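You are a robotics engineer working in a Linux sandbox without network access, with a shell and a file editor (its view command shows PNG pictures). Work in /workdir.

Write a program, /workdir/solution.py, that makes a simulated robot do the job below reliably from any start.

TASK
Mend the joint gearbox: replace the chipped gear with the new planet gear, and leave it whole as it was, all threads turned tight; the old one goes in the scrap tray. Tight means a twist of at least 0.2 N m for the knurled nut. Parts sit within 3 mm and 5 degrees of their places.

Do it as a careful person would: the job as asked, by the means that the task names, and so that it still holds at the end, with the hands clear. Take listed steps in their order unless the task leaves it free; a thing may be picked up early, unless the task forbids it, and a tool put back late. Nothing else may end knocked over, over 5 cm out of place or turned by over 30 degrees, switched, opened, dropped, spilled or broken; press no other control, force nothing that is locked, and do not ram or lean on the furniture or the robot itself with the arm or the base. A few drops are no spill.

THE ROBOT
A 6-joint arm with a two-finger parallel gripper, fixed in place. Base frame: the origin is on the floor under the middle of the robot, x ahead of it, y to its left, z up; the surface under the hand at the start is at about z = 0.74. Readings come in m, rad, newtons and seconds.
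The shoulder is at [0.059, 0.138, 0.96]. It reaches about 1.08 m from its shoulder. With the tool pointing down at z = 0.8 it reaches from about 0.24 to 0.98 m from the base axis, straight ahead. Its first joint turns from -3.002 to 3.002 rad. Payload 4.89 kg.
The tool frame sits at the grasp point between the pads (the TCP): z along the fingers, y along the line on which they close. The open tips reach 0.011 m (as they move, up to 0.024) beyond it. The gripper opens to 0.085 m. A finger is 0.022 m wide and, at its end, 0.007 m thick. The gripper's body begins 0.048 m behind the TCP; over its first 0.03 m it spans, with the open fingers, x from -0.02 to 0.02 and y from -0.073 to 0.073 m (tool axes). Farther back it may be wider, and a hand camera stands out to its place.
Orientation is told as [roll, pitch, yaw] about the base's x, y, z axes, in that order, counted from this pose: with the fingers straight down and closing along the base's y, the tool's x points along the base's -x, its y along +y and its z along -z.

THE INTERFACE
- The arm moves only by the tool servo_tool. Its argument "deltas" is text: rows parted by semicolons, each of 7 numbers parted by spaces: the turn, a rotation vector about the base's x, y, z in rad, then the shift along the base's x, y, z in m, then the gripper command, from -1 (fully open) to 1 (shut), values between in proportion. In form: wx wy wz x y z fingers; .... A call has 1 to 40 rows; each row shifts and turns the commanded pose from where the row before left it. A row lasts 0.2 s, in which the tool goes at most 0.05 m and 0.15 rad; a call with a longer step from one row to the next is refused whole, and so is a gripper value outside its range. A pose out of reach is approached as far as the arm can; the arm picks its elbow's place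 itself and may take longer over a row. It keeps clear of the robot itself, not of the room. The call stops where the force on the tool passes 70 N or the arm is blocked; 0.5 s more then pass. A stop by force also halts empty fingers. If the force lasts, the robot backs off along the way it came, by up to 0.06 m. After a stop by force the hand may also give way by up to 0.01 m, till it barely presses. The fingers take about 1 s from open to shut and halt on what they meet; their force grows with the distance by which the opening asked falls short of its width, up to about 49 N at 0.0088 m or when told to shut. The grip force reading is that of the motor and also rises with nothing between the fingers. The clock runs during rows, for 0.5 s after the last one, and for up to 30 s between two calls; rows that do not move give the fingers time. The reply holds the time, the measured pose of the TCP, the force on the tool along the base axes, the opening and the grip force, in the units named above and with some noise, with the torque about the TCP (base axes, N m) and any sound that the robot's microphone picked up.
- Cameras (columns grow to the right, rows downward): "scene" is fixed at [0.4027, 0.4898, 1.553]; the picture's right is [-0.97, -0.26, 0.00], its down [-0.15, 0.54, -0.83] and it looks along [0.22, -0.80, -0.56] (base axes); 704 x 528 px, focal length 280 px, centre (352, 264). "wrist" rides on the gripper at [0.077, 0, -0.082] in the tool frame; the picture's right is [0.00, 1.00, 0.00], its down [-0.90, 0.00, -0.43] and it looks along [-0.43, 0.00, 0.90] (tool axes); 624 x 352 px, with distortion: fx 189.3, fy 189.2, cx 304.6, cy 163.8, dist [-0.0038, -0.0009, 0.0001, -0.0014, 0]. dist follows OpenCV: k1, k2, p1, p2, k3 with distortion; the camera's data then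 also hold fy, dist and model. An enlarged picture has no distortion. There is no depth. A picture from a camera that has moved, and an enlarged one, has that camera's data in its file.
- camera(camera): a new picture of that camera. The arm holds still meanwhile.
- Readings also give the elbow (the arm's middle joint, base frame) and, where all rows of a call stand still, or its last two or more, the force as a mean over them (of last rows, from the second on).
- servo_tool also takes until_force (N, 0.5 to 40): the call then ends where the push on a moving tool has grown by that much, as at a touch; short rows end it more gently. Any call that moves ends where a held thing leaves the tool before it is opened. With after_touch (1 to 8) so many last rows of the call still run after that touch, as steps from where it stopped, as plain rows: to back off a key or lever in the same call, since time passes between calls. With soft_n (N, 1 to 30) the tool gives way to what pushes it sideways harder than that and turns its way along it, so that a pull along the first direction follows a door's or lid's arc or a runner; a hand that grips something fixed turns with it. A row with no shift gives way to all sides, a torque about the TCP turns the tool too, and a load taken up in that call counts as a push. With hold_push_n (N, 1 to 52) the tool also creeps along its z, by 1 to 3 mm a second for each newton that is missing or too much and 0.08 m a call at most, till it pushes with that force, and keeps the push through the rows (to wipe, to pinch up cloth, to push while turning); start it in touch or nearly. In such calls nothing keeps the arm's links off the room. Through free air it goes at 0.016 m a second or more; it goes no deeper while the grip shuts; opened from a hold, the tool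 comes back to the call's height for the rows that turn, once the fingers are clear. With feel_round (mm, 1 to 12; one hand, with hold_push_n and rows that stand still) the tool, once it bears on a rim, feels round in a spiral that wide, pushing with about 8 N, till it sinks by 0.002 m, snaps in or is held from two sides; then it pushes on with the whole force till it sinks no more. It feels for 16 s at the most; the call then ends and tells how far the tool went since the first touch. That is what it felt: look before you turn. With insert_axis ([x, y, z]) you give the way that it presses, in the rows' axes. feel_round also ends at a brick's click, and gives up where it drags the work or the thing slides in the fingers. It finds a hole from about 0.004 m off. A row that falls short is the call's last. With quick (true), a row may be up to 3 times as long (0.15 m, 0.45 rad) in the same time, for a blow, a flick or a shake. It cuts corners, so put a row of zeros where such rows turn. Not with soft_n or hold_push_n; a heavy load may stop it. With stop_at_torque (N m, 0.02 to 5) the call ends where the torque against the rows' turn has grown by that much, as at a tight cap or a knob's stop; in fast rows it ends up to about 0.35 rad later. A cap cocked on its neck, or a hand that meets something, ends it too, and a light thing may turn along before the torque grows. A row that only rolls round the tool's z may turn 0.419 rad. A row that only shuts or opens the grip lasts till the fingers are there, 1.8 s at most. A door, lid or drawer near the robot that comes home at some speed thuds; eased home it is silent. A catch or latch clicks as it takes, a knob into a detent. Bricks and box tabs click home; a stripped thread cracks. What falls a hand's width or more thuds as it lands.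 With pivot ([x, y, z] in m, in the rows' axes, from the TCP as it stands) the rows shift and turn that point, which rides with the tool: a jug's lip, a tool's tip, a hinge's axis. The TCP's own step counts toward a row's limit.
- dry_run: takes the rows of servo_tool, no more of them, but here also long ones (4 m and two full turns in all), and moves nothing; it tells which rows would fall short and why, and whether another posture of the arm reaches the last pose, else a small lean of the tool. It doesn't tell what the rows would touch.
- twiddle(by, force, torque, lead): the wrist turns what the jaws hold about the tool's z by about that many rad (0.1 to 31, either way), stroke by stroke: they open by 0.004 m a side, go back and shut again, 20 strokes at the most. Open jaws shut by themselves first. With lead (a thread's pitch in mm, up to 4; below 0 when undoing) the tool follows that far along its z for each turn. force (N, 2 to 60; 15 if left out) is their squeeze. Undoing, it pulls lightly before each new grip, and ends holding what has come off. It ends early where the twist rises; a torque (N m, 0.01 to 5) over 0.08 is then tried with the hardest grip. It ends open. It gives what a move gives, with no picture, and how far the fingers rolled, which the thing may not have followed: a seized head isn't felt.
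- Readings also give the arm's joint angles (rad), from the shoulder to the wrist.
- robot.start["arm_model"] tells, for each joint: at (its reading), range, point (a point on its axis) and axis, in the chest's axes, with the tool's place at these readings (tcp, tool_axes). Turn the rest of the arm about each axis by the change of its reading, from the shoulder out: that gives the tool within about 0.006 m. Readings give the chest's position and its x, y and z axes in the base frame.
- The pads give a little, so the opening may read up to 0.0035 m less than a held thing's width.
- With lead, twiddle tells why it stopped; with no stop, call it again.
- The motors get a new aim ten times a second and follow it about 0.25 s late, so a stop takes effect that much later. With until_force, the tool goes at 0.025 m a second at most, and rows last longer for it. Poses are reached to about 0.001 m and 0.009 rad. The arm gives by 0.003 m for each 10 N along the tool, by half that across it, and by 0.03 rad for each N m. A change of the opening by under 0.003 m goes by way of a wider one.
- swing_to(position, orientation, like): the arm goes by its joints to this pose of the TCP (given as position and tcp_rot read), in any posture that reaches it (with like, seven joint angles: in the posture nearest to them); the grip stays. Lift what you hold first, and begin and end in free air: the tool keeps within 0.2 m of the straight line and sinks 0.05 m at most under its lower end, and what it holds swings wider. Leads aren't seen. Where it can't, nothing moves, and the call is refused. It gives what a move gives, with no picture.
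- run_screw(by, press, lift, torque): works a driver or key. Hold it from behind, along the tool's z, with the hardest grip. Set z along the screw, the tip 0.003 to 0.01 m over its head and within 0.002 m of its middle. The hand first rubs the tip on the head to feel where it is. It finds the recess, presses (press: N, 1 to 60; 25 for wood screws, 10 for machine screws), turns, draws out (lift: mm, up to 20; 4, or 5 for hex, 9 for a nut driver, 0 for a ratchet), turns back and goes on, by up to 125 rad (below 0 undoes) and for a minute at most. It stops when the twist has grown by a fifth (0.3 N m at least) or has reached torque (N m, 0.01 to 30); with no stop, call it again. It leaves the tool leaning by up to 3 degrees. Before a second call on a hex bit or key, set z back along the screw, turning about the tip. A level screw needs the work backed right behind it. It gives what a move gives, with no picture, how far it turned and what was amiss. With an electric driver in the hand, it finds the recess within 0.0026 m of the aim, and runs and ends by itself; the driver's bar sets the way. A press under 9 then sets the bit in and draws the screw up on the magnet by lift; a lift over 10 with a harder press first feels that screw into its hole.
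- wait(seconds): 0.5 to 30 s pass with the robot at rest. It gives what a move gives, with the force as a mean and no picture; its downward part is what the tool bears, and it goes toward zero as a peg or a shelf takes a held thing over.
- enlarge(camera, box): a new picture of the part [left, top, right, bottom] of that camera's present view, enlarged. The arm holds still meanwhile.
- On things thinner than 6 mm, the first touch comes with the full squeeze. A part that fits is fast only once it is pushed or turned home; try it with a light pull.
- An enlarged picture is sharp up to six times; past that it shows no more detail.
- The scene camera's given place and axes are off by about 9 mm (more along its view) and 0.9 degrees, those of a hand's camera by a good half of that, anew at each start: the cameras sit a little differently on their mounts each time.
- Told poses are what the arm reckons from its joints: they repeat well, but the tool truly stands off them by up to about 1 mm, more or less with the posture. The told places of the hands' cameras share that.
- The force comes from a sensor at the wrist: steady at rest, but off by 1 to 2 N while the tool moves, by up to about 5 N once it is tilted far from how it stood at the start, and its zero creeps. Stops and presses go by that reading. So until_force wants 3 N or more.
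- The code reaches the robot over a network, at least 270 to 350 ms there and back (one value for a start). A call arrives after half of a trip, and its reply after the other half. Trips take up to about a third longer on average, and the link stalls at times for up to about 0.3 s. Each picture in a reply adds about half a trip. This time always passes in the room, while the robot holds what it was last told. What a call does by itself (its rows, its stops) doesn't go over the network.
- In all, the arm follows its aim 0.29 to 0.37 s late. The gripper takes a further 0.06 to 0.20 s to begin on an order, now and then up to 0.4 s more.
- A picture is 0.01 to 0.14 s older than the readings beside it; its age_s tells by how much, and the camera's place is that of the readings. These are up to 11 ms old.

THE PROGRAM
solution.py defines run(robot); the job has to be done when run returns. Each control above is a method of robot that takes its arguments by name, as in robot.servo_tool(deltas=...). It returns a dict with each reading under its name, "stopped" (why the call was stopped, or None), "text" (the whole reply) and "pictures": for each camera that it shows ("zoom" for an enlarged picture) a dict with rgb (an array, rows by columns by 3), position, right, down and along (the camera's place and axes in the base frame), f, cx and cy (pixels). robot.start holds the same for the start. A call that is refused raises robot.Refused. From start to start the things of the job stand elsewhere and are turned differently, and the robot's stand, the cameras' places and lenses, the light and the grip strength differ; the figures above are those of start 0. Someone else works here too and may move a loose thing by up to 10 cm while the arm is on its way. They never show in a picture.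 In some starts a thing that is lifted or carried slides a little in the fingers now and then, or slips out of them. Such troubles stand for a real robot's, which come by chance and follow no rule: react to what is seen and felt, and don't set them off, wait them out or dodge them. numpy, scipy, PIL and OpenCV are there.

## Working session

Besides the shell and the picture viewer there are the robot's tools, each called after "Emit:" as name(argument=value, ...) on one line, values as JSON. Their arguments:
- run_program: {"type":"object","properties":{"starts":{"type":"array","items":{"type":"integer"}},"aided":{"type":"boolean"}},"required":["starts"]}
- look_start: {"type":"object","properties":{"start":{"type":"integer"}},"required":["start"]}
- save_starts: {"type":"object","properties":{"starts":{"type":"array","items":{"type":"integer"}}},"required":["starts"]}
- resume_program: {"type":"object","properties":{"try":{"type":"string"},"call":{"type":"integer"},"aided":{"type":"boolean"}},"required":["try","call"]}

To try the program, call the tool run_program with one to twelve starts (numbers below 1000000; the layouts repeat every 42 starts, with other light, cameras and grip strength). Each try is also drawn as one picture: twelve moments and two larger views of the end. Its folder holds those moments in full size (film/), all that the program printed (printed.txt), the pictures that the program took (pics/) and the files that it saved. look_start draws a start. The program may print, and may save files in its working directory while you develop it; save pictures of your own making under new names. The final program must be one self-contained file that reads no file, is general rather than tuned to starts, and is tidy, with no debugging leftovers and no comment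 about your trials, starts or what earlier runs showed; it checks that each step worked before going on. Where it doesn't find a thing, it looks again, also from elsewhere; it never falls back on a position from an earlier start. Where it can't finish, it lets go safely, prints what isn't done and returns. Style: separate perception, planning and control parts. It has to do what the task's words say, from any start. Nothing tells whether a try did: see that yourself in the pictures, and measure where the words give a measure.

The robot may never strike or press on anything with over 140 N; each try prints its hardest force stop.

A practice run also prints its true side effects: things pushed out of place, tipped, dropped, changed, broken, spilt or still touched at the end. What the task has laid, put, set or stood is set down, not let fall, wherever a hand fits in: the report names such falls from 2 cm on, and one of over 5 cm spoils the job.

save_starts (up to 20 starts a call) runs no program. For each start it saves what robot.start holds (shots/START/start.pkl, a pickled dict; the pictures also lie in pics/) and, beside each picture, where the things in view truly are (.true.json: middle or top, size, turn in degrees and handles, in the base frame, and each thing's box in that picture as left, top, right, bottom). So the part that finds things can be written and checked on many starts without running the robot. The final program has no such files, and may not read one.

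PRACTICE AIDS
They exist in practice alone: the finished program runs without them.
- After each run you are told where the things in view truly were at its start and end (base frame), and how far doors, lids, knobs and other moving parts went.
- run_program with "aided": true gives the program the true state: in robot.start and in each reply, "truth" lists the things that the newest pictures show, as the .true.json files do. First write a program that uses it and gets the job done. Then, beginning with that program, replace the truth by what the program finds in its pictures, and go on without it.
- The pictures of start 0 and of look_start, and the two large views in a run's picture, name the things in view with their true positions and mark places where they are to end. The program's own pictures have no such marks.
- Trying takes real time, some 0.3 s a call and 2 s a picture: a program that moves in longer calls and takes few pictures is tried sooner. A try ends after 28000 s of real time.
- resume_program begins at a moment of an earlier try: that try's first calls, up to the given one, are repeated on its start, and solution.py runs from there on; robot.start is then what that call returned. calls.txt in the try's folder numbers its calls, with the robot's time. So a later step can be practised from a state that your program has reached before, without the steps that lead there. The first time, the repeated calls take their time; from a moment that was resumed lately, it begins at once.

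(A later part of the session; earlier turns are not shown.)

Emit:
run_program(starts=[0,5,9,12,2,4,14,15,16,17,18,19], aided=true)

```text
start 0: the program ran to its end; ended at 475 s after 173 calls; force stops 0; side effects: gb nut2 on the floor; picture: runs/015_start0/film.png
truly, at the start (base frame, m): sun gear middle [0.79, 0.077, 0.809], turned -90.0 degrees; planet gear middle [0.723, 0.193, 0.751], turned 63.0 degrees; planet gear middle [0.808, 0.109, 0.809], turned -75.0 degrees; ring gear middle [0.79, 0.077, 0.831], turned -90.0 degrees; bearing cover middle [0.807, 0.077, 0.843], turned -90.0 degrees; knurled nut middle [0.869, 0.077, 0.848], turned -90.0 degrees; knurled nut middle [0.75, 0.146, 0.848], turned -90.0 degrees; knurled nut middle [0.75, 0.009, 0.848], turned -90.0 degrees; chipped gear middle [0.754, 0.076, 0.809], turned -75.0 degrees; scrap top [0.785, -0.228, 0.744], turned -90.0 degrees
truly, at the end (base frame, m): sun gear middle [0.79, 0.077, 0.809], turned -90.0 degrees; planet gear middle [0.723, 0.193, 0.751], turned 63.0 degrees; planet gear middle [0.808, 0.046, 0.809], turned -75.0 degrees; planet gear middle [0.808, 0.109, 0.809], turned -75.0 degrees; ring gear middle [0.79, 0.077, 0.831], turned -90.0 degrees; bearing cover middle [0.807, 0.078, 0.843], turned -90.0 degrees; knurled nut middle [0.835, -0.09, 0.748], turned -121.0 degrees; knurled nut middle [0.631, 0.186, 0.748], turned -128.0 degrees; knurled nut middle [0.26, 0.03, 0.013], turned 1.0 degrees; chipped gear middle [0.754, 0.076, 0.809], turned -75.0 degrees; scrap top [0.785, -0.228, 0.744], turned -90.0 degrees
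FAULT: dropping knurled nut at row 1 of 3
The knurled nut: it slipped out of the fingers.
Stopped: the knurled nut is nowhere to be seen. Not done: take off nut 3; take off the bea

start 5: the program ran to its end; ended at 584 s after 264 calls; force stops 0; side effects: none; picture: runs/015_start5/film.png
truly, at the start (base frame, m): sun gear middle [0.64, 0.277, 0.809], turned -90.0 degrees; planet gear middle [0.692, 0.458, 0.751], turned 150.0 degrees; planet gear middle [0.658, 0.246, 0.809], turned -75.0 degrees; planet gear middle [0.658, 0.309, 0.809], turned -75.0 degrees; ring gear middle [0.64, 0.278, 0.831], turned -90.0 degrees; bearing cover middle [0.657, 0.277, 0.843], turned -90.0 degrees; knurled nut middle [0.719, 0.277, 0.848], turned -90.0 degrees; knurled nut middle [0.6, 0.346, 0.848], turned -90.0 degrees; knurled nut middle [0.6, 0.209, 0.848], turned -90.0 degrees; chipped gear middle [0.604, 0.276, 0.809], turned -75.0 degrees; scrap top [0.594, 0.104, 0.744], turned 152.0 degrees
truly, at the end (base frame, m): sun gear middle [0.64, 0.277, 0.809], turned -90.0 degrees; planet gear middle [0.692, 0.458, 0.751], turned 150.0 degrees; planet gear middle [0.658, 0.246, 0.809], turned -75.0 degrees; planet gear middle [0.658, 0.309, 0.809], turned -75.0 degrees; ring gear middle [0.454, 0.326, 0.773], turned -90.0 degrees; bearing cover middle [0.574, 0.594, 0.751], turned -90.0 degrees; knurled nut middle [0.748, 0.142, 0.748], turned -138.0 degrees; knurled nut middle [0.5, 0.457, 0.748], turned -170.0 degrees; knurled nut middle [0.479, 0.205, 0.748], turned -142.0 degrees; chipped gear middle [0.508, 0.206, 0.76], turned 115.0 degrees; scrap top [0.594, 0.104, 0.744], turned 152.0 degrees; scrap tray middle [0.594, 0.104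, 0.755], turned 152.0 degrees
FAULT: dropping knurled nut at row 2 of 3
The knurled nut: it slipped out of the fingers.
FAULT: dropping ring gear at row 2 of 8
The ring gear: it slipped out of the fingers.
FAULT: dropping chipped gear at row 5 of 8
The chipped gear: it slipped out of the fingers.
The chipped gear: the fingers met something on the way down.
The chipped gear: the fingers met something on the way down.
The chipped gear: the fingers met something on the way down.
The chipped gear: the fingers met something on the way down.
The chipped gear: the fingers met something on the way down.
The chipped gear: the fingers met something on the way down.
The chipped gear: the fingers met something on the way down.
The chipped gear: the fingers met something on the way down.
The chipped gear: the fingers met something on the way down.
Stopped: too much went wrong with the chipped gear. Not done: put the chipped gear in the

start 9: the program ran to its end; ended at 1066 s after 471 calls; force stops 0; side effects: none; picture: runs/015_start9/film.png
truly, at the start (base frame, m): sun gear middle [0.69, 0.127, 0.809], turned -90.0 degrees; planet gear middle [0.581, -0.157, 0.751], turned 177.0 degrees; planet gear middle [0.708, 0.159, 0.809], turned -75.0 degrees; ring gear middle [0.69, 0.128, 0.831], turned -90.0 degrees; bearing cover middle [0.707, 0.127, 0.843], turned -90.0 degrees; knurled nut middle [0.769, 0.127, 0.848], turned -90.0 degrees; knurled nut middle [0.65, 0.196, 0.848], turned -90.0 degrees; knurled nut middle [0.65, 0.059, 0.848], turned -90.0 degrees; chipped gear middle [0.654, 0.126, 0.809], turned -75.0 degrees; scrap top [0.769, -0.026, 0.744], turned -153.0 degrees
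truly, at the end (base frame, m): sun gear middle [0.69, 0.127, 0.809], turned -90.0 degrees; planet gear middle [0.654, 0.128, 0.809], turned 165.0 degrees; planet gear middle [0.708, 0.096, 0.809], turned -75.0 degrees; planet gear middle [0.708, 0.159, 0.809], turned -75.0 degrees; ring gear middle [0.69, 0.127, 0.831], turned -90.0 degrees; bearing cover middle [0.707, 0.127, 0.843], turned -90.0 degrees; knurled nut middle [0.769, 0.128, 0.848], turned -168.0 degrees; knurled nut middle [0.65, 0.196, 0.848], turned 180.0 degrees; knurled nut middle [0.651, 0.059, 0.848], turned -163.0 degrees; chipped gear middle [0.773, -0.027, 0.755], turned -37.0 degrees; scrap top [0.769, -0.026, 0.744], turned -153.0 degrees; scrap tray middle [0.769, -0.026, 0.755], turned -153.0 degrees
FAULT: dropping ring gear at row 2 of 3
The ring gear: it slipped out of the fingers.
FAULT: dropping chipped gear at row 7 of 11
The chipped gear: it slipped out of the fingers.
FAULT: dropping knurled nut at row 1 of 4
The knurled nut: it slipped out of the fingers.
FAULT: dropping knurled nut at row 1 of 4
The knurled nut: it slipped out of the fingers.
The gearbox is mended.

start 12: the program ran to its end; ended at 1149 s after 501 calls; force stops 0; side effects: none; picture: runs/015_start12/film.png
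truly, at the start (base frame, m): sun gear middle [0.69, 0.227, 0.809], turned -90.0 degrees; planet gear middle [0.58, 0.224, 0.751], turned -156.0 degrees; planet gear middle [0.708, 0.196, 0.809], turned -75.0 degrees; planet gear middle [0.708, 0.259, 0.809], turned -75.0 degrees; ring gear middle [0.69, 0.228, 0.831], turned -90.0 degrees; bearing cover middle [0.707, 0.227, 0.843], turned -90.0 degrees; knurled nut middle [0.769, 0.227, 0.848], turned -90.0 degrees; knurled nut middle [0.65, 0.296, 0.848], turned -90.0 degrees; knurled nut middle [0.65, 0.159, 0.848], turned -90.0 degrees; chipped gear middle [0.654, 0.226, 0.809], turned -75.0 degrees; scrap top [0.612, 0.08, 0.744], turned -175.0 degrees; scrap tray middle [0.612, 0.08, 0.755], turned -175.0 degrees
truly, at the end (base frame, m): sun gear middle [0.69, 0.227, 0.809], turned -90.0 degrees; planet gear middle [0.654, 0.227, 0.809], turned -165.0 degrees; planet gear middle [0.708, 0.196, 0.809], turned -75.0 degrees; planet gear middle [0.708, 0.259, 0.809], turned -75.0 degrees; ring gear middle [0.69, 0.228, 0.831], turned -90.0 degrees; bearing cover middle [0.707, 0.228, 0.843], turned -90.0 degrees; knurled nut middle [0.769, 0.228, 0.848], turned -178.0 degrees; knurled nut middle [0.65, 0.296, 0.848], turned 176.0 degrees; knurled nut middle [0.65, 0.159, 0.848], turned -171.0 degrees; chipped gear middle [0.614, 0.081, 0.755], turned 67.0 degrees; scrap top [0.612, 0.08, 0.744], turned -175.0 degrees; scrap tray middle [0.612, 0.08, 0.755], turned -175.0 degrees
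FAULT: dropping knurled nut at row 2 of 3
The knurled nut: it slipped out of the fingers.
The knurled nut: the arm did not get there.
FAULT: dropping chipped gear at row 3 of 7
The chipped gear: it slipped out of the fingers.
FAULT: dropping planet gear at row 1 of 3
The planet gear: it slipped out of the fingers.
FAULT: dropping ring gear at row 1 of 3
The ring gear: it slipped out of the fingers.
FAULT: dropping bearing cover at row 1 of 4
The bearing cover: it slipped out of the fingers.
The gearbox is mended.

start 2: the program ran to its end; ended at 1139 s after 503 calls; force stops 0; side effects: none; picture: runs/015_start2/film.png
truly, at the start (base frame, m): sun gear middle [0.79, 0.077, 0.809], turned -90.0 degrees; planet gear middle [0.808, 0.109, 0.809], turned -75.0 degrees; ring gear middle [0.79, 0.077, 0.831], turned -90.0 degrees; bearing cover middle [0.807, 0.077, 0.843], turned -90.0 degrees; knurled nut middle [0.869, 0.077, 0.848], turned -90.0 degrees; knurled nut middle [0.75, 0.146, 0.848], turned -90.0 degrees; knurled nut middle [0.75, 0.009, 0.848], turned -90.0 degrees; chipped gear middle [0.754, 0.076, 0.809], turned -75.0 degrees; scrap top [0.741, -0.159, 0.744], turned 175.0 degrees
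truly, at the end (base frame, m): sun gear middle [0.79, 0.078, 0.809], turned -91.0 degrees; planet gear middle [0.754, 0.078, 0.809], turned 15.0 degrees; planet gear middle [0.808, 0.046, 0.809], turned -75.0 degrees; planet gear middle [0.808, 0.109, 0.809], turned -75.0 degrees; ring gear middle [0.79, 0.078, 0.831], turned -90.0 degrees; bearing cover middle [0.807, 0.078, 0.843], turned -90.0 degrees; knurled nut middle [0.869, 0.077, 0.848], turned -165.0 degrees; knurled nut middle [0.75, 0.146, 0.848], turned -175.0 degrees; knurled nut middle [0.75, 0.009, 0.848], turned -163.0 degrees; chipped gear middle [0.741, -0.16, 0.755], turned -71.0 degrees; scrap top [0.741, -0.159, 0.744], turned 175.0 degrees; scrap tray middle [0.741, -0.159, 0.755], turned 175.0 degrees
FAULT: dropping bearing cover at row 3 of 4
The bearing cover: it slipped out of the fingers.
The bearing cover: it slipped out of the fingers.
FAULT: dropping ring gear at row 5 of 8
The ring gear: it slipped out of the fingers.
FAULT: dropping chipped gear at row 7 of 8
The chipped gear: it slipped out of the fingers.
FAULT: dropping planet gear at row 3 of 4
The planet gear: it slipped out of the fingers.
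FAULT: dropping knurled nut at row 1 of 4
The knurled nut: it slipped out of the fingers.
The gearbox is mended.

start 4: the program ran to its end; ended at 380 s after 138 calls; force stops 0; side effects: gb nut1 on the floor; picture: runs/015_start4/film.png
truly, at the start (base frame, m): sun gear middle [0.69, 0.277, 0.809], turned -90.0 degrees; planet gear middle [0.734, 0.415, 0.751], turned -134.0 degrees; planet gear middle [0.708, 0.246, 0.809], turned -75.0 degrees; planet gear middle [0.708, 0.309, 0.809], turned -75.0 degrees; ring gear middle [0.69, 0.278, 0.831], turned -90.0 degrees; bearing cover middle [0.707, 0.277, 0.843], turned -90.0 degrees; knurled nut middle [0.769, 0.277, 0.848], turned -90.0 degrees; knurled nut middle [0.65, 0.346, 0.848], turned -90.0 degrees; knurled nut middle [0.65, 0.209, 0.848], turned -90.0 degrees; chipped gear middle [0.654, 0.276, 0.809], turned -75.0 degrees; scrap top [0.637, 0.037, 0.744], turned -54.0 degrees; scrap tray middle [0.637, 0.037, 0.755], turned -54.0 degrees
truly, at the end (base frame, m): sun gear middle [0.69, 0.277, 0.809], turned -90.0 degrees; planet gear middle [0.734, 0.415, 0.751], turned -134.0 degrees; planet gear middle [0.708, 0.246, 0.809], turned -75.0 degrees; planet gear middle [0.708, 0.309, 0.809], turned -75.0 degrees; ring gear middle [0.69, 0.278, 0.831], turned -90.0 degrees; bearing cover middle [0.707, 0.277, 0.843], turned -90.0 degrees; knurled nut middle [0.798, 0.138, 0.748], turned -139.0 degrees; knurled nut middle [0.65, 0.209, 0.848], turned -90.0 degrees; chipped gear middle [0.654, 0.276, 0.809], turned -75.0 degrees; scrap top [0.637, 0.037, 0.744], turned -54.0 degrees; scrap tray middle [0.637, 0.037, 0.755], turned -54.0 degrees
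FAULT: dropping knurled nut at row 2 of 3
The knurled nut: it slipped out of the fingers.
Stopped: the knurled nut is nowhere to be seen. Not done: take off nut 2; take off nut 3;

start 14: the program ran to its end; ended at 1157 s after 497 calls; force stops 0; side effects: none; picture: runs/015_start14/film.png
truly, at the start (base frame, m): sun gear middle [0.74, 0.127, 0.809], turned -90.0 degrees; planet gear middle [0.629, 0.172, 0.751], turned 24.0 degrees; planet gear middle [0.758, 0.096, 0.809], turned -75.0 degrees; planet gear middle [0.758, 0.159, 0.809], turned -75.0 degrees; ring gear middle [0.74, 0.127, 0.831], turned -90.0 degrees; bearing cover middle [0.757, 0.127, 0.843], turned -90.0 degrees; knurled nut middle [0.819, 0.127, 0.848], turned -90.0 degrees; knurled nut middle [0.7, 0.196, 0.848], turned -90.0 degrees; knurled nut middle [0.7, 0.059, 0.848], turned -90.0 degrees; chipped gear middle [0.704, 0.126, 0.809], turned -75.0 degrees; scrap top [0.735, -0.178, 0.744], turned -90.0 degrees; scrap tray middle [0.735, -0.178, 0.755], turned -90.0 degrees
truly, at the end (base frame, m): sun gear middle [0.74, 0.127, 0.809], turned -90.0 degrees; planet gear middle [0.704, 0.127, 0.809], turned 45.0 degrees; planet gear middle [0.758, 0.096, 0.809], turned -75.0 degrees; planet gear middle [0.758, 0.159, 0.809], turned -75.0 degrees; ring gear middle [0.74, 0.128, 0.831], turned -90.0 degrees; bearing cover middle [0.757, 0.128, 0.843], turned -90.0 degrees; knurled nut middle [0.819, 0.128, 0.848], turned -27.0 degrees; knurled nut middle [0.701, 0.196, 0.848], turned -176.0 degrees; knurled nut middle [0.7, 0.059, 0.848], turned -162.0 degrees; chipped gear middle [0.735, -0.178, 0.755], turned -74.0 degrees; scrap top [0.735, -0.178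, 0.744], turned -90.0 degrees; leaflet middle [0.974, 0.131, 0.873], turned -87.0 degrees
FAULT: dropping knurled nut at row 2 of 6
The knurled nut: it slipped out of the fingers.
FAULT: dropping chipped gear at row 3 of 8
The chipped gear: it slipped out of the fingers.
FAULT: dropping planet gear at row 1 of 4
The planet gear: it slipped out of the fingers.
FAULT: dropping ring gear at row 3 of 4
The ring gear: it slipped out of the fingers.
FAULT: dropping bearing cover at row 2 of 4
The bearing cover: it slipped out of the fingers.
The gearbox is mended.

start 15: the program ran to its end; ended at 1024 s after 449 calls; force stops 0; side effects: none; picture: runs/015_start15/film.png
truly, at the start (base frame, m): planet gear middle [0.724, 0.053, 0.751], turned -114.0 degrees; planet gear middle [0.758, 0.209, 0.809], turned -75.0 degrees; ring gear middle [0.74, 0.178, 0.831], turned -90.0 degrees; bearing cover middle [0.757, 0.177, 0.843], turned -90.0 degrees; knurled nut middle [0.819, 0.177, 0.848], turned -90.0 degrees; knurled nut middle [0.7, 0.246, 0.848], turned -90.0 degrees; knurled nut middle [0.7, 0.109, 0.848], turned -90.0 degrees; chipped gear middle [0.704, 0.176, 0.809], turned -75.0 degrees; scrap top [0.735, -0.127, 0.744], turned -90.0 degrees
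truly, at the end (base frame, m): sun gear middle [0.74, 0.177, 0.809], turned -90.0 degrees; planet gear middle [0.704, 0.177, 0.809], turned 165.0 degrees; planet gear middle [0.758, 0.146, 0.809], turned -75.0 degrees; planet gear middle [0.758, 0.209, 0.809], turned -75.0 degrees; ring gear middle [0.74, 0.177, 0.831], turned -90.0 degrees; bearing cover middle [0.756, 0.177, 0.843], turned -90.0 degrees; knurled nut middle [0.819, 0.178, 0.848], turned -174.0 degrees; knurled nut middle [0.7, 0.246, 0.848], turned 180.0 degrees; knurled nut middle [0.7, 0.109, 0.848], turned -167.0 degrees; chipped gear middle [0.736, -0.129, 0.755], turned -75.0 degrees; scrap top [0.735, -0.128, 0.744], turned -90.0 degrees; leaflet middle [0.983, 0.277, 0.873], turned -93.0 degrees
FAULT: dropping ring gear at row 3 of 8
The ring gear: it slipped out of the fingers.
FAULT: dropping planet gear at row 1 of 3
The planet gear: it slipped out of the fingers.
FAULT: dropping bearing cover at row 1 of 9
The bearing cover: it slipped out of the fingers.
The gearbox is mended.

start 16: the program ran to its end; ended at 1084 s after 470 calls; force stops 0; side effects: none; picture: runs/015_start16/film.png
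truly, at the start (base frame, m): sun gear middle [0.79, 0.227, 0.809], turned -90.0 degrees; planet gear middle [0.583, 0.279, 0.751], turned 90.0 degrees; ring gear middle [0.79, 0.228, 0.831], turned -90.0 degrees; bearing cover middle [0.807, 0.227, 0.843], turned -90.0 degrees; knurled nut middle [0.869, 0.227, 0.848], turned -90.0 degrees; knurled nut middle [0.75, 0.296, 0.848], turned -90.0 degrees; knurled nut middle [0.75, 0.159, 0.848], turned -90.0 degrees; chipped gear middle [0.754, 0.226, 0.809], turned -75.0 degrees; scrap top [0.638, 0.128, 0.744], turned -14.0 degrees; scrap tray middle [0.638, 0.128, 0.755], turned -14.0 degrees
truly, at the end (base frame, m): sun gear middle [0.79, 0.227, 0.809], turned -90.0 degrees; planet gear middle [0.754, 0.227, 0.809], turned 105.0 degrees; planet gear middle [0.808, 0.196, 0.809], turned -75.0 degrees; planet gear middle [0.808, 0.259, 0.809], turned -75.0 degrees; ring gear middle [0.79, 0.228, 0.831], turned -90.0 degrees; bearing cover middle [0.807, 0.228, 0.843], turned -90.0 degrees; knurled nut middle [0.869, 0.227, 0.848], turned 150.0 degrees; knurled nut middle [0.75, 0.296, 0.848], turned 178.0 degrees; knurled nut middle [0.751, 0.159, 0.848], turned -172.0 degrees; chipped gear middle [0.639, 0.127, 0.755], turned -74.0 degrees; scrap top [0.638, 0.128, 0.744], turned -14.0 degrees; scrap tray middle [0.638, 0.128, 0.755], turned -14.0 degrees; leaflet middle [1.022, 0.232, 0.873], turned -87.0 degrees
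FAULT: dropping knurled nut at row 1 of 4
The knurled nut: it slipped out of the fingers.
FAULT: dropping bearing cover at row 4 of 8
The bearing cover: it slipped out of the fingers.
FAULT: dropping ring gear at row 5 of 8
The ring gear: it slipped out of the fingers.
FAULT: dropping chipped gear at row 4 of 8
The chipped gear: it slipped out of the fingers.
FAULT: dropping planet gear at row 3 of 4
The planet gear: it slipped out of the fingers.
The gearbox is mended.

start 17: the program ran to its end; ended at 1125 s after 503 calls; force stops 0; side effects: none; picture: runs/015_start17/film.png
truly, at the start (base frame, m): sun gear middle [0.69, 0.077, 0.809], turned -90.0 degrees; planet gear middle [0.572, 0.052, 0.751], turned -172.0 degrees; planet gear middle [0.708, 0.109, 0.809], turned -75.0 degrees; ring gear middle [0.69, 0.077, 0.831], turned -90.0 degrees; bearing cover middle [0.707, 0.077, 0.843], turned -90.0 degrees; knurled nut middle [0.769, 0.077, 0.848], turned -90.0 degrees; knurled nut middle [0.65, 0.146, 0.848], turned -90.0 degrees; knurled nut middle [0.65, 0.009, 0.848], turned -90.0 degrees; chipped gear middle [0.654, 0.076, 0.809], turned -75.0 degrees; scrap top [0.606, -0.095, 0.744], turned 23.0 degrees; scrap tray middle [0.606, -0.095, 0.755], turned 23.0 degrees
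truly, at the end (base frame, m): sun gear middle [0.69, 0.077, 0.809], turned -90.0 degrees; planet gear middle [0.654, 0.078, 0.809], turned -165.0 degrees; planet gear middle [0.708, 0.046, 0.809], turned -75.0 degrees; planet gear middle [0.708, 0.109, 0.809], turned -75.0 degrees; ring gear middle [0.69, 0.078, 0.831], turned -90.0 degrees; bearing cover middle [0.708, 0.077, 0.843], turned -90.0 degrees; knurled nut middle [0.769, 0.078, 0.848], turned -91.0 degrees; knurled nut middle [0.65, 0.146, 0.848], turned -170.0 degrees; knurled nut middle [0.65, 0.009, 0.848], turned -155.0 degrees; chipped gear middle [0.606, -0.096, 0.755], turned -75.0 degrees; scrap top [0.606, -0.095, 0.744], turned 23.0 degrees; scrap tray middle [0.606, -0.095, 0.755], turned 23.0 degrees
FAULT: dropping bearing cover at row 2 of 8
The bearing cover: it slipped out of the fingers.
FAULT: dropping ring gear at row 5 of 6
The ring gear: it slipped out of the fingers.
FAULT: dropping knurled nut at row 2 of 3
The knurled nut: it slipped out of the fingers.
FAULT: dropping knurled nut at row 3 of 4
The knurled nut: it slipped out of the fingers.
The gearbox is mended.

start 18: the program ran to its end; ended at 885 s after 390 calls; force stops 0; side effects: none; picture: runs/015_start18/film.png
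truly, at the start (base frame, m): sun gear middle [0.64, 0.277, 0.809], turned -90.0 degrees; planet gear middle [0.404, 0.18, 0.751], turned 98.0 degrees; planet gear middle [0.658, 0.246, 0.809], turned -75.0 degrees; planet gear middle [0.658, 0.309, 0.809], turned -75.0 degrees; ring gear middle [0.64, 0.277, 0.831], turned -90.0 degrees; bearing cover middle [0.657, 0.277, 0.843], turned -90.0 degrees; knurled nut middle [0.719, 0.277, 0.848], turned -90.0 degrees; knurled nut middle [0.6, 0.346, 0.848], turned -90.0 degrees; knurled nut middle [0.6, 0.209, 0.848], turned -90.0 degrees; chipped gear middle [0.604, 0.276, 0.809], turned -75.0 degrees; scrap top [0.635, -0.028, 0.744], turned -90.0 degrees; scrap tray middle [0.635, -0.028, 0.755], turned -90.0 degrees
truly, at the end (base frame, m): sun gear middle [0.64, 0.277, 0.809], turned -90.0 degrees; planet gear middle [0.604, 0.277, 0.809], turned 105.0 degrees; planet gear middle [0.658, 0.246, 0.809], turned -75.0 degrees; planet gear middle [0.658, 0.309, 0.809], turned -75.0 degrees; ring gear middle [0.64, 0.278, 0.831], turned -90.0 degrees; bearing cover middle [0.658, 0.278, 0.843], turned -90.0 degrees; knurled nut middle [0.719, 0.278, 0.848], turned 159.0 degrees; knurled nut middle [0.549, 0.493, 0.748], turned -150.0 degrees; knurled nut middle [0.557, 0.129, 0.748], turned -134.0 degrees; chipped gear middle [0.636, -0.032, 0.757], turned -126.0 degrees; scrap top [0.635, -0.028, 0.744], turned -90.0 degrees
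FAULT: dropping knurled nut at row 2 of 4
The knurled nut: it slipped out of the fingers.
FAULT: dropping bearing cover at row 5 of 8
The bearing cover: it slipped out of the fingers.
FAULT: dropping ring gear at row 4 of 8
The ring gear: it slipped out of the fingers.
FAULT: dropping chipped gear at row 1 of 12
The chipped gear: it slipped out of the fingers.
FAULT: dropping knurled nut at row 1 of 4
The knurled nut: it slipped out of the fingers.
The knurled nut: the arm did not get there.
The knurled nut: the arm did not get there.
The knurled nut: the arm did not get there.
The knurled nut: the arm did not get there.
The knurled nut: the arm did not get there.
The knurled nut: the arm did not get there.
The knurled nut: the arm did not get there.
The knurled nut: the arm did not get there.
The knurled nut: the arm did not get there.
Stopped: too much went wrong with the knurled nut. Not done: put back nut 2 and turn it ti

start 19: the program ran to its end; ended at 1098 s after 467 calls; force stops 0; side effects: none; picture: runs/015_start19/film.png
truly, at the start (base frame, m): sun gear middle [0.79, 0.177, 0.809], turned -90.0 degrees; planet gear middle [0.774, 0.02, 0.751], turned -38.0 degrees; planet gear middle [0.808, 0.209, 0.809], turned -75.0 degrees; ring gear middle [0.79, 0.178, 0.831], turned -90.0 degrees; bearing cover middle [0.807, 0.177, 0.843], turned -90.0 degrees; knurled nut middle [0.869, 0.177, 0.848], turned -90.0 degrees; knurled nut middle [0.75, 0.246, 0.848], turned -90.0 degrees; knurled nut middle [0.75, 0.109, 0.848], turned -90.0 degrees; chipped gear middle [0.754, 0.176, 0.809], turned -75.0 degrees; scrap top [0.785, -0.127, 0.744], turned -90.0 degrees
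truly, at the end (base frame, m): sun gear middle [0.79, 0.177, 0.809], turned -90.0 degrees; planet gear middle [0.754, 0.178, 0.809], turned -45.0 degrees; planet gear middle [0.808, 0.146, 0.809], turned -75.0 degrees; planet gear middle [0.808, 0.209, 0.809], turned -75.0 degrees; ring gear middle [0.79, 0.177, 0.831], turned -90.0 degrees; bearing cover middle [0.808, 0.177, 0.843], turned -90.0 degrees; knurled nut middle [0.869, 0.177, 0.848], turned -177.0 degrees; knurled nut middle [0.751, 0.246, 0.848], turned 178.0 degrees; knurled nut middle [0.75, 0.109, 0.848], turned -170.0 degrees; chipped gear middle [0.785, -0.129, 0.755], turned -74.0 degrees; scrap top [0.785, -0.128, 0.744], turned -90.0 degrees
FAULT: dropping bearing cover at row 3 of 4
The bearing cover: it slipped out of the fingers.
FAULT: dropping chipped gear at row 4 of 8
The chipped gear: it slipped out of the fingers.
FAULT: dropping planet gear at row 4 of 7
The planet gear: it slipped out of the fingers.
FAULT: dropping ring gear at row 3 of 4
The ring gear: it slipped out of the fingers.
The gearbox is mended.
```

```bash
cd /workdir; sed -n '/FAULT: dropping chipped/,$p' runs/015_start5/trace.txt | head -42 | cut -c1-200; echo; grep -B7 -A3 -m2 "did not get there" runs/015_start18/trace.txt | cut -c1-260; echo;  grep -B7 -A3 -m1 "did not get there" runs/015_start12/trace.txt | cut -c1-260; echo; sed -n '/FAULT: dropping bearing/,$p' runs/015_start2/trace.txt | head -26 | cut -c1-200
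```

```text
FAULT: dropping chipped gear at row 5 of 8
#203 t486 travel<find_tray<put_in_tray [598.1 129.6 880.1] [-0.1  0.   0.1] F [-1.2 -0.3  0.1] Tz 0.0 o27.3/0 
#204 t488 travel<find_tray<put_in_tray [598.  129.8 880.1] [-0.2  0.   0.1] F [-1.5 -0.8  0.1] Tz 0.0 o0.0/35 
#205 t489 travel<find_tray<put_in_tray [598.9 130.1 881.2] [-0.2  0.   0.1] F [-1.4 -0.8 -0.1] Tz 0.0 o0.0/36 
The chipped gear: it slipped out of the fingers.
#206 t490 rise<free_hand<persist [598.4 130.1 911.6] [-0.1 -0.1  0.1] F [-0.5 -0.1  0.6] Tz -0.04 o0.0/35 
#207 t493 open_to<tray_holds<put_in_tray [598.4 130.  911.4] [-0.2  0.   0.1] F [ 0.1 -0.6  0.2] Tz -0.04 o85.3/0 
#208 t494 travel<find_tray<tray_holds [611.8 105.3 879.5] [-0.1  0.1  0.1] F [-1.   0.1  0.2] Tz 0.0 o85.3/0 
   L34 fit_standing scrap tray [594.  104.7 739.5] y-27.9 t[0. 0.] S1.00 d [ 1.5 -0.3 -0.2] TRUE [594. 104.] z0.74 y152.0 t0 
#211 t498 travel<overviews<likely_places [ 529.4  278.1 1089.7] [-0.1  0.1  0.1] F [-1.1  0.  -0.3] Tz -0.02 o85.3/0 
   L36 places chipped gear [[504.0, 206.0, 740.0]]
#213 t501 travel<inspect<locate [503.9 205.2 822.7] [ -0.1   0.3 -12. ] F [-0.7 -0.1  0.1] Tz 0.01 o85.3/0 
#214 t503 travel<inspect<locate [503.9 205.3 812.8] [  0.1  -0.1 -12. ] F [-1.  -0.1  0.9] Tz 0.01 o85.3/0 
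#216 t506 travel<inspect<locate [504.  205.3 812.8] [ 0.2 -0.2 68.1] F [-1.2  0.1  0.2] Tz 0.0 o85.3/0 
   L37 fit_fallen chipped gear [504.2 206.  750. ] y-1.9 t[26.9 -2.7] TILT28 S0.77 d [ 0.5  0.4 10.5] TRUE [508. 206.] z0.737 y115.0 t28 cpu7
#218 t516 open_to<reach_round<pick_up [504.  205.3 812.9] [ 0.2 -0.2 68.1] F [-0.8  0.2  0.9] Tz -0.02 o26.7/0 
#219 t519 travel<reach_round<pick_up [533.  203.2 811.9] [14.3 24.5 25.8] F [-1.7 -0.2  0.1] Tz -0.02 o26.7/0 
#220 t521 feel<reach_round<pick_up [527.4 204.  797. ] [14.3 24.3 25.8] F [-1.4 -1.2  0.5] Tz -0.08 o26.7/0 stopped in row 9: the force on the tool changed by as much as was asked; the commanded pose 
The chipped gear: the fingers met something on the way down.
#221 t522 rise<free_hand<persist [526.6 204.  826.4] [14.3 24.4 25.8] F [-1.8 -0.4 -0.5] Tz -0.04 o27.3/0 
#222 t524 travel<examine<locate [520.4 204.4 816.9] [14.3 24.5 25.8] F [-0.8 -0.5  0.2] Tz -0.01 o26.7/0 
   L39 fit_standing chipped gear [504.1 206.  749.4] y-1.7 t[26.9 -2.7] TILT28 S0.88 d [-0.1  0.1 -0.6] TRUE [508. 206.] z0.737 y115.0 t28 
#224 t525 travel<reach_round<pick_up [532.8 203.3 812.7] [14.3 24.5 25.9] F [-1.8 -0.1 -0.9] Tz -0.01 o26.7/0 
#225 t528 feel<reach_round<pick_up [527.7 204.  796.3] [14.1 24.  25.6] F [-1.4 -0.5  0.7] Tz -0.02 o26.7/0 stopped in row 9: the force on the tool changed by as much as was asked; the commanded pose 
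The chipped gear: the fingers met something on the way down.
#226 t529 rise<free_hand<persist [526.7 203.8 826.5] [14.2 24.6 25.7] F [-1.2 -1.3 -0.2] Tz -0.08 o27.3/0 
#227 t530 travel<examine<locate [521.2 204.7 816.1] [14.2 24.7 25.7] F [-1.7  0.  -0.2] Tz 0.03 o26.7/0 
   L40 fit_standing chipped gear [504.3 206.3 749. ] y-1.6 t[26.9 -2.6] TILT28 S0.90 d [ 0.1  0.2 -0.4] TRUE [508. 206.] z0.737 y115.0 t28 
#229 t533 travel<reach_round<pick_up [533.1 203.4 815.5] [18.9 21.3 37.7] F [-1.2 -0.9 -0.8] Tz -0.05 o26.7/0 
#230 t536 feel<reach_round<pick_up [527.3 203.8 796.7] [18.6 21.  37.4] F [ 0.  -0.3  2. ] Tz -0.01 o27.3/0 stopped in row 10: the force on the tool changed by as much as was asked; the commanded pose
The chipped gear: the fingers met something on the way down.
#231 t537 rise<free_hand<persist [526.3 203.9 826.3] [18.8 21.5 37.5] F [-0.6 -1.  -1.6] Tz -0.08 o26.7/0 
#232 t538 travel<examine<locate [520.6 204.6 815.7] [18.9 21.5 37.6] F [-0.7  0.2  0.4] Tz 0.04 o26.7/0 
   L41 fit_standing chipped gear [504.2 206.4 748.7] y-1.6 t[26.9 -2.6] TILT28 S0.86 d [-0.   0.2 -0.3] TRUE [508. 206.] z0.737 y115.0 t28 
#234 t540 travel<reach_round<pick_up [533.2 203.6 815.1] [18.9 21.5 37.6] F [-1.4 -0.4 -0.2] Tz -0.03 o26.7/0 
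#235 t543 feel<reach_round<pick_up [527.4 204.3 796.8] [18.5 21.  37.3] F [-1.4 -1.1  0.3] Tz -0.06 o26.7/0 stopped in row 10: the force on the tool changed by as much as was asked; the commanded pose
The chipped gear: the fingers met something on the way down.
#236 t544 rise<free_hand<persist [527.3 204.4 826.3] [18.7 21.5 37.9] F [-1.5 -0.1 -0.5] Tz -0.01 o26.7/0 
#237 t545 travel<examine<locate [521.4 204.9 816.1] [18.8 21.6 37.9] F [-1.5  0.2  0.9] Tz 0.03 o26.7/0 
   L42 fit_standing chipped gear [504.2 206.5 748.5] y-1.5 t[26.9 -2.6] TILT28 S0.86 d [ 0.   0.1 -0.2] TRUE [508. 206.] z0.737 y115.0 t28 
#239 t547 travel<reach_round<pick_up [533.3 203.7 814.1] [18.8 21.6 37.9] F [-1.7 -0.2 -0.1] Tz 0.0 o26.7/0 
#240 t550 feel<reach_round<pick_up [527.  204.7 796.7] [18.5 20.9 37.4] F [-0.9 -1.4  1.2] Tz -0.08 o26.7/0 stopped in row 10: the force on the tool changed by as much as was asked; the commanded pose

   L61 places knurled nut [[561.0, 424.0, 740.0], [924.0, 336.0, 740.0], [945.0, 218.0, 740.0]]
#374 t856 travel<inspect<locate [561.2 424.7 823.6] [   0.2   -0.2 -101.9] F [-0.3  0.5  0.2] Tz 0.0 o85.2/0 
#375 t857 travel<inspect<locate [561.5 424.5 801.2] [   0.     0.3 -101.8] F [-0.3  0.  -0.4] Tz 0.02 o85.2/0 
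#377 t861 travel<inspect<locate [561.2 424.4 801.2] [ -0.1   0.  -21.2] F [-0.8  0.4  0.2] Tz 0.0 o85.2/0 
   L62 fit_fallen knurled nut [546.8 450.9 757.9] y160.8 t[  0.3 -53.3] TILT68 S0.00 d [-14.3  27.   17.8] TRUE [549. 493.] z0.74 y-150.0 t0 cpu3
#379 t866 rise<travel<inspect [561.3 424.5 863.9] [  0.    0.  -21.3] F [-1.1  0.7  0.4] Tz 0.0 o85.2/0 
#380 t870 travel<inspect<locate [910.2 340.4 867.2] [   0.8    0.3 -116.7] F [-7.3  2.5  5.1] Tz 0.02 o85.6/0 out of reach, approached as far as the arm can: row 13 (row 13: joint 3 at its end (1 is at the shoulder); sho
The knurled nut: the arm did not get there.
#381 t871 rise<free_hand<persist [907.1 338.1 882.7] [   0.2    0.4 -116.6] F [-0.1  1.2  0.1] Tz 0.01 o85.2/0 out of reach, approached as far as the arm can: row 1 (row 1: joint 3 at its end (1 is at the shoulder); short
The knurled nut: the arm did not get there.
#382 t872 rise<free_hand<persist [905.3 336.7 902.5] [   0.6    0.7 -116.7] F [-0.6  0.6  0.2] Tz 0.0 o85.2/0 out of reach, approached as far as the arm can: row 1 (row 1: joint 3 at its end (1 is at the shoulder); short
The knurled nut: the arm did not get there.
#383 t873 rise<free_hand<persist [903.6 336.6 913.6] [   0.8    0.8 -116.7] F [-1.   0.3  0.3] Tz -0.01 o85.2/0 out of reach, approached as far as the arm can: row 1 (row 1: joint 3 at its end (1 is at the shoulder); short

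#83 t218 travel<set_down<park [606.4 374.9 890.6] [-0.1  0.1  0.4] F [ 0.3 -0.5 -0.5] Tz 0.01 o25.6/39 
FAULT: dropping knurled nut at row 2 of 3
#84 t220 travel<set_down<park [608.  375.8 786.9] [ 0.7 -0.4 -0.2] F [ 1.4  0.8 12. ] Tz 0.0 o39.2/2 
#85 t222 travel<set_down<park [607.8 373.2 787.7] [-0.1 -0.2 -0.2] F [-0.7 -6.7 15.5] Tz -0.01 o0.0/32 
#86 t224 travel<set_down<park [607.8 373.2 787.6] [-0.1 -0.2 -0.2] F [-0.4 -5.5 13.5] Tz 0.0 o0.0/33 
The knurled nut: it slipped out of the fingers.
#87 t225 rise<free_hand<persist [606.9 375.3 812.7] [ 0.   0.2 -0.1] F [-0.1 -0.4 -0.4] Tz -0.01 o0.0/33 
The knurled nut: the arm did not get there.
#88 t226 rise<free_hand<persist [606.7 375.1 843.2] [ 0.   0.2 -0.1] F [-0.2 -0.3 -0.3] Tz -0.01 o0.0/32 
#89 t228 open_to<locate<persist [606.8 375.1 843.1] [ 0.   0.2 -0.1] F [ 0.  -0.1 -0.1] Tz 0.0 o85.1/0 
#90 t231 travel<overviews<likely_places [ 580.   227.3 1091.6] [ 0.1  0.1 -0.1] F [-0.3 -0.2 -0.3] Tz 0.0 o85.1/0 

FAULT: dropping bearing cover at row 3 of 4
#132 t340 travel<set_down<park [694.2 384.3 786. ] [-0.1  0.2 -0.2] F [-0.5  0.   1. ] Tz 0.01 o60.4/0 
#133 t342 travel<set_down<park [694.2 384.3 786.1] [-0.1  0.1 -0.2] F [-0.5 -0.2  0.7] Tz -0.01 o0.0/36 
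#134 t344 travel<set_down<park [694.7 384.9 786.9] [-0.1  0.1 -0.2] F [-0.7 -0.3  0.5] Tz 0.0 o0.0/36 
The bearing cover: it slipped out of the fingers.
#135 t346 rise<free_hand<persist [694.7 385.1 817.2] [-0.1  0.1 -0.2] F [-0.5 -0.3  0.2] Tz 0.0 o0.0/36 
#136 t348 open_to<locate<persist [694.8 385.1 817.3] [-0.1  0.1 -0.2] F [-0.9 -0.3  0. ] Tz 0.01 o84.8/0 
#137 t349 rise<travel<overviews [694.3 385.2 823.1] [-0.1  0.1 -0.2] F [-0.5 -0.2  0.2] Tz 0.01 o84.8/0 
#138 t352 travel<overviews<likely_places [ 679.5   77.  1090.1] [ 0.2 -0.1  0.3] F [-0.3 -0.1  0.1] Tz 0.0 o84.8/0 
   L23 places bearing cover [[692.0, 377.0, 739.0], [746.0, -156.0, 739.0]]
#140 t356 travel<inspect<locate [692.1 376.3 923.9] [   0.2   -0.4 -111.9] F [-0.5 -0.9  0.8] Tz 0.02 o84.8/0 
#142 t360 travel<inspect<locate [692.2 376.6 923.9] [  0.2  -0.1 -31.7] F [-0.7 -0.5  0.8] Tz 0.01 o84.8/0 
   L24 fit_fallen bearing cover [693.9 383.7 739.1] y0.1 t[ 0.1 -0.2] S0.84 d [ 1.8  7.  -0.4] TRUE [711. 385.] z0.74 y-90.0 t0 cpu6
#144 t368 open_to<examine<inspect [692.2 376.6 923.9] [  0.2  -0.1 -31.7] F [-0.6 -0.2  0.7] Tz 0.01 o60.0/0 
#145 t370 travel<examine<inspect [694.1 383.3 806.6] [0.  0.3 0.1] F [-0.4 -0.7  1.4] Tz 0.01 o60.0/0 
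   L26 fit_standing bearing cover [694.3 384.2 739.2] y0.2 t[0. 0.] S0.88 d [0.3 0.6 0.2] TRUE [711. 385.] z0.74 y-90.0 t0 
#147 t372 travel<reach_round<pick_up [694.7 384.2 797.6] [0.  0.2 0.1] F [-0.3 -0.4  1. ] Tz 0.02 o60.0/0 
#148 t375 feel<reach_round<pick_up [694.4 384.3 771.7] [0.  0.2 0.1] F [-0.3  0.1  1. ] Tz 0.01 o60.0/0 
#149 t378 take_hold<take_hold<pick_up [694.4 384.3 771.8] [0.  0.2 0.1] F [-0.8 -0.2  1.1] Tz 0.04 o48.0/44 
#150 t379 pick_up<persist<take_off [694.2 384.1 783.3] [0.  0.2 0.1] F [-0.5  0.3 -1.6] Tz 0.0 o48.0/44 
#151 t381 rise<travel<overviews [694.3 384.4 908.2] [0.1 0.  0.1] F [-0.4 -0.2 -1.8] Tz 0.0 o48.0/43 
#152 t384 travel<overviews<park [ 680.    77.5 1089.6] [0.2 0.1 0.1] F [-0.5  0.2 -1.4] Tz 0.0 o48.0/43 
#154 t388 travel<set_down<park [601.5 425.5 908.2] [-0.2  0.   0.1] F [-0.5 -0.1  1.1] Tz 0.01 o0.0/13 heard: thud|stopped in row 11: the held thing left the tool; the commanded pose is now the measur
#155 t390 travel<set_down<park [601.4 425.4 909.5] [-0.2  0.   0.1] F [-0.8 -0.2  0.3] Tz 0.0 o0.0/33 
The bearing cover: it slipped out of the fingers.
#156 t392 rise<free_hand<persist [601.4 425.3 939. ] [-0.2  0.   0.1] F [-0.4  0.2  0.6] Tz 0.0 o0.0/34 
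```

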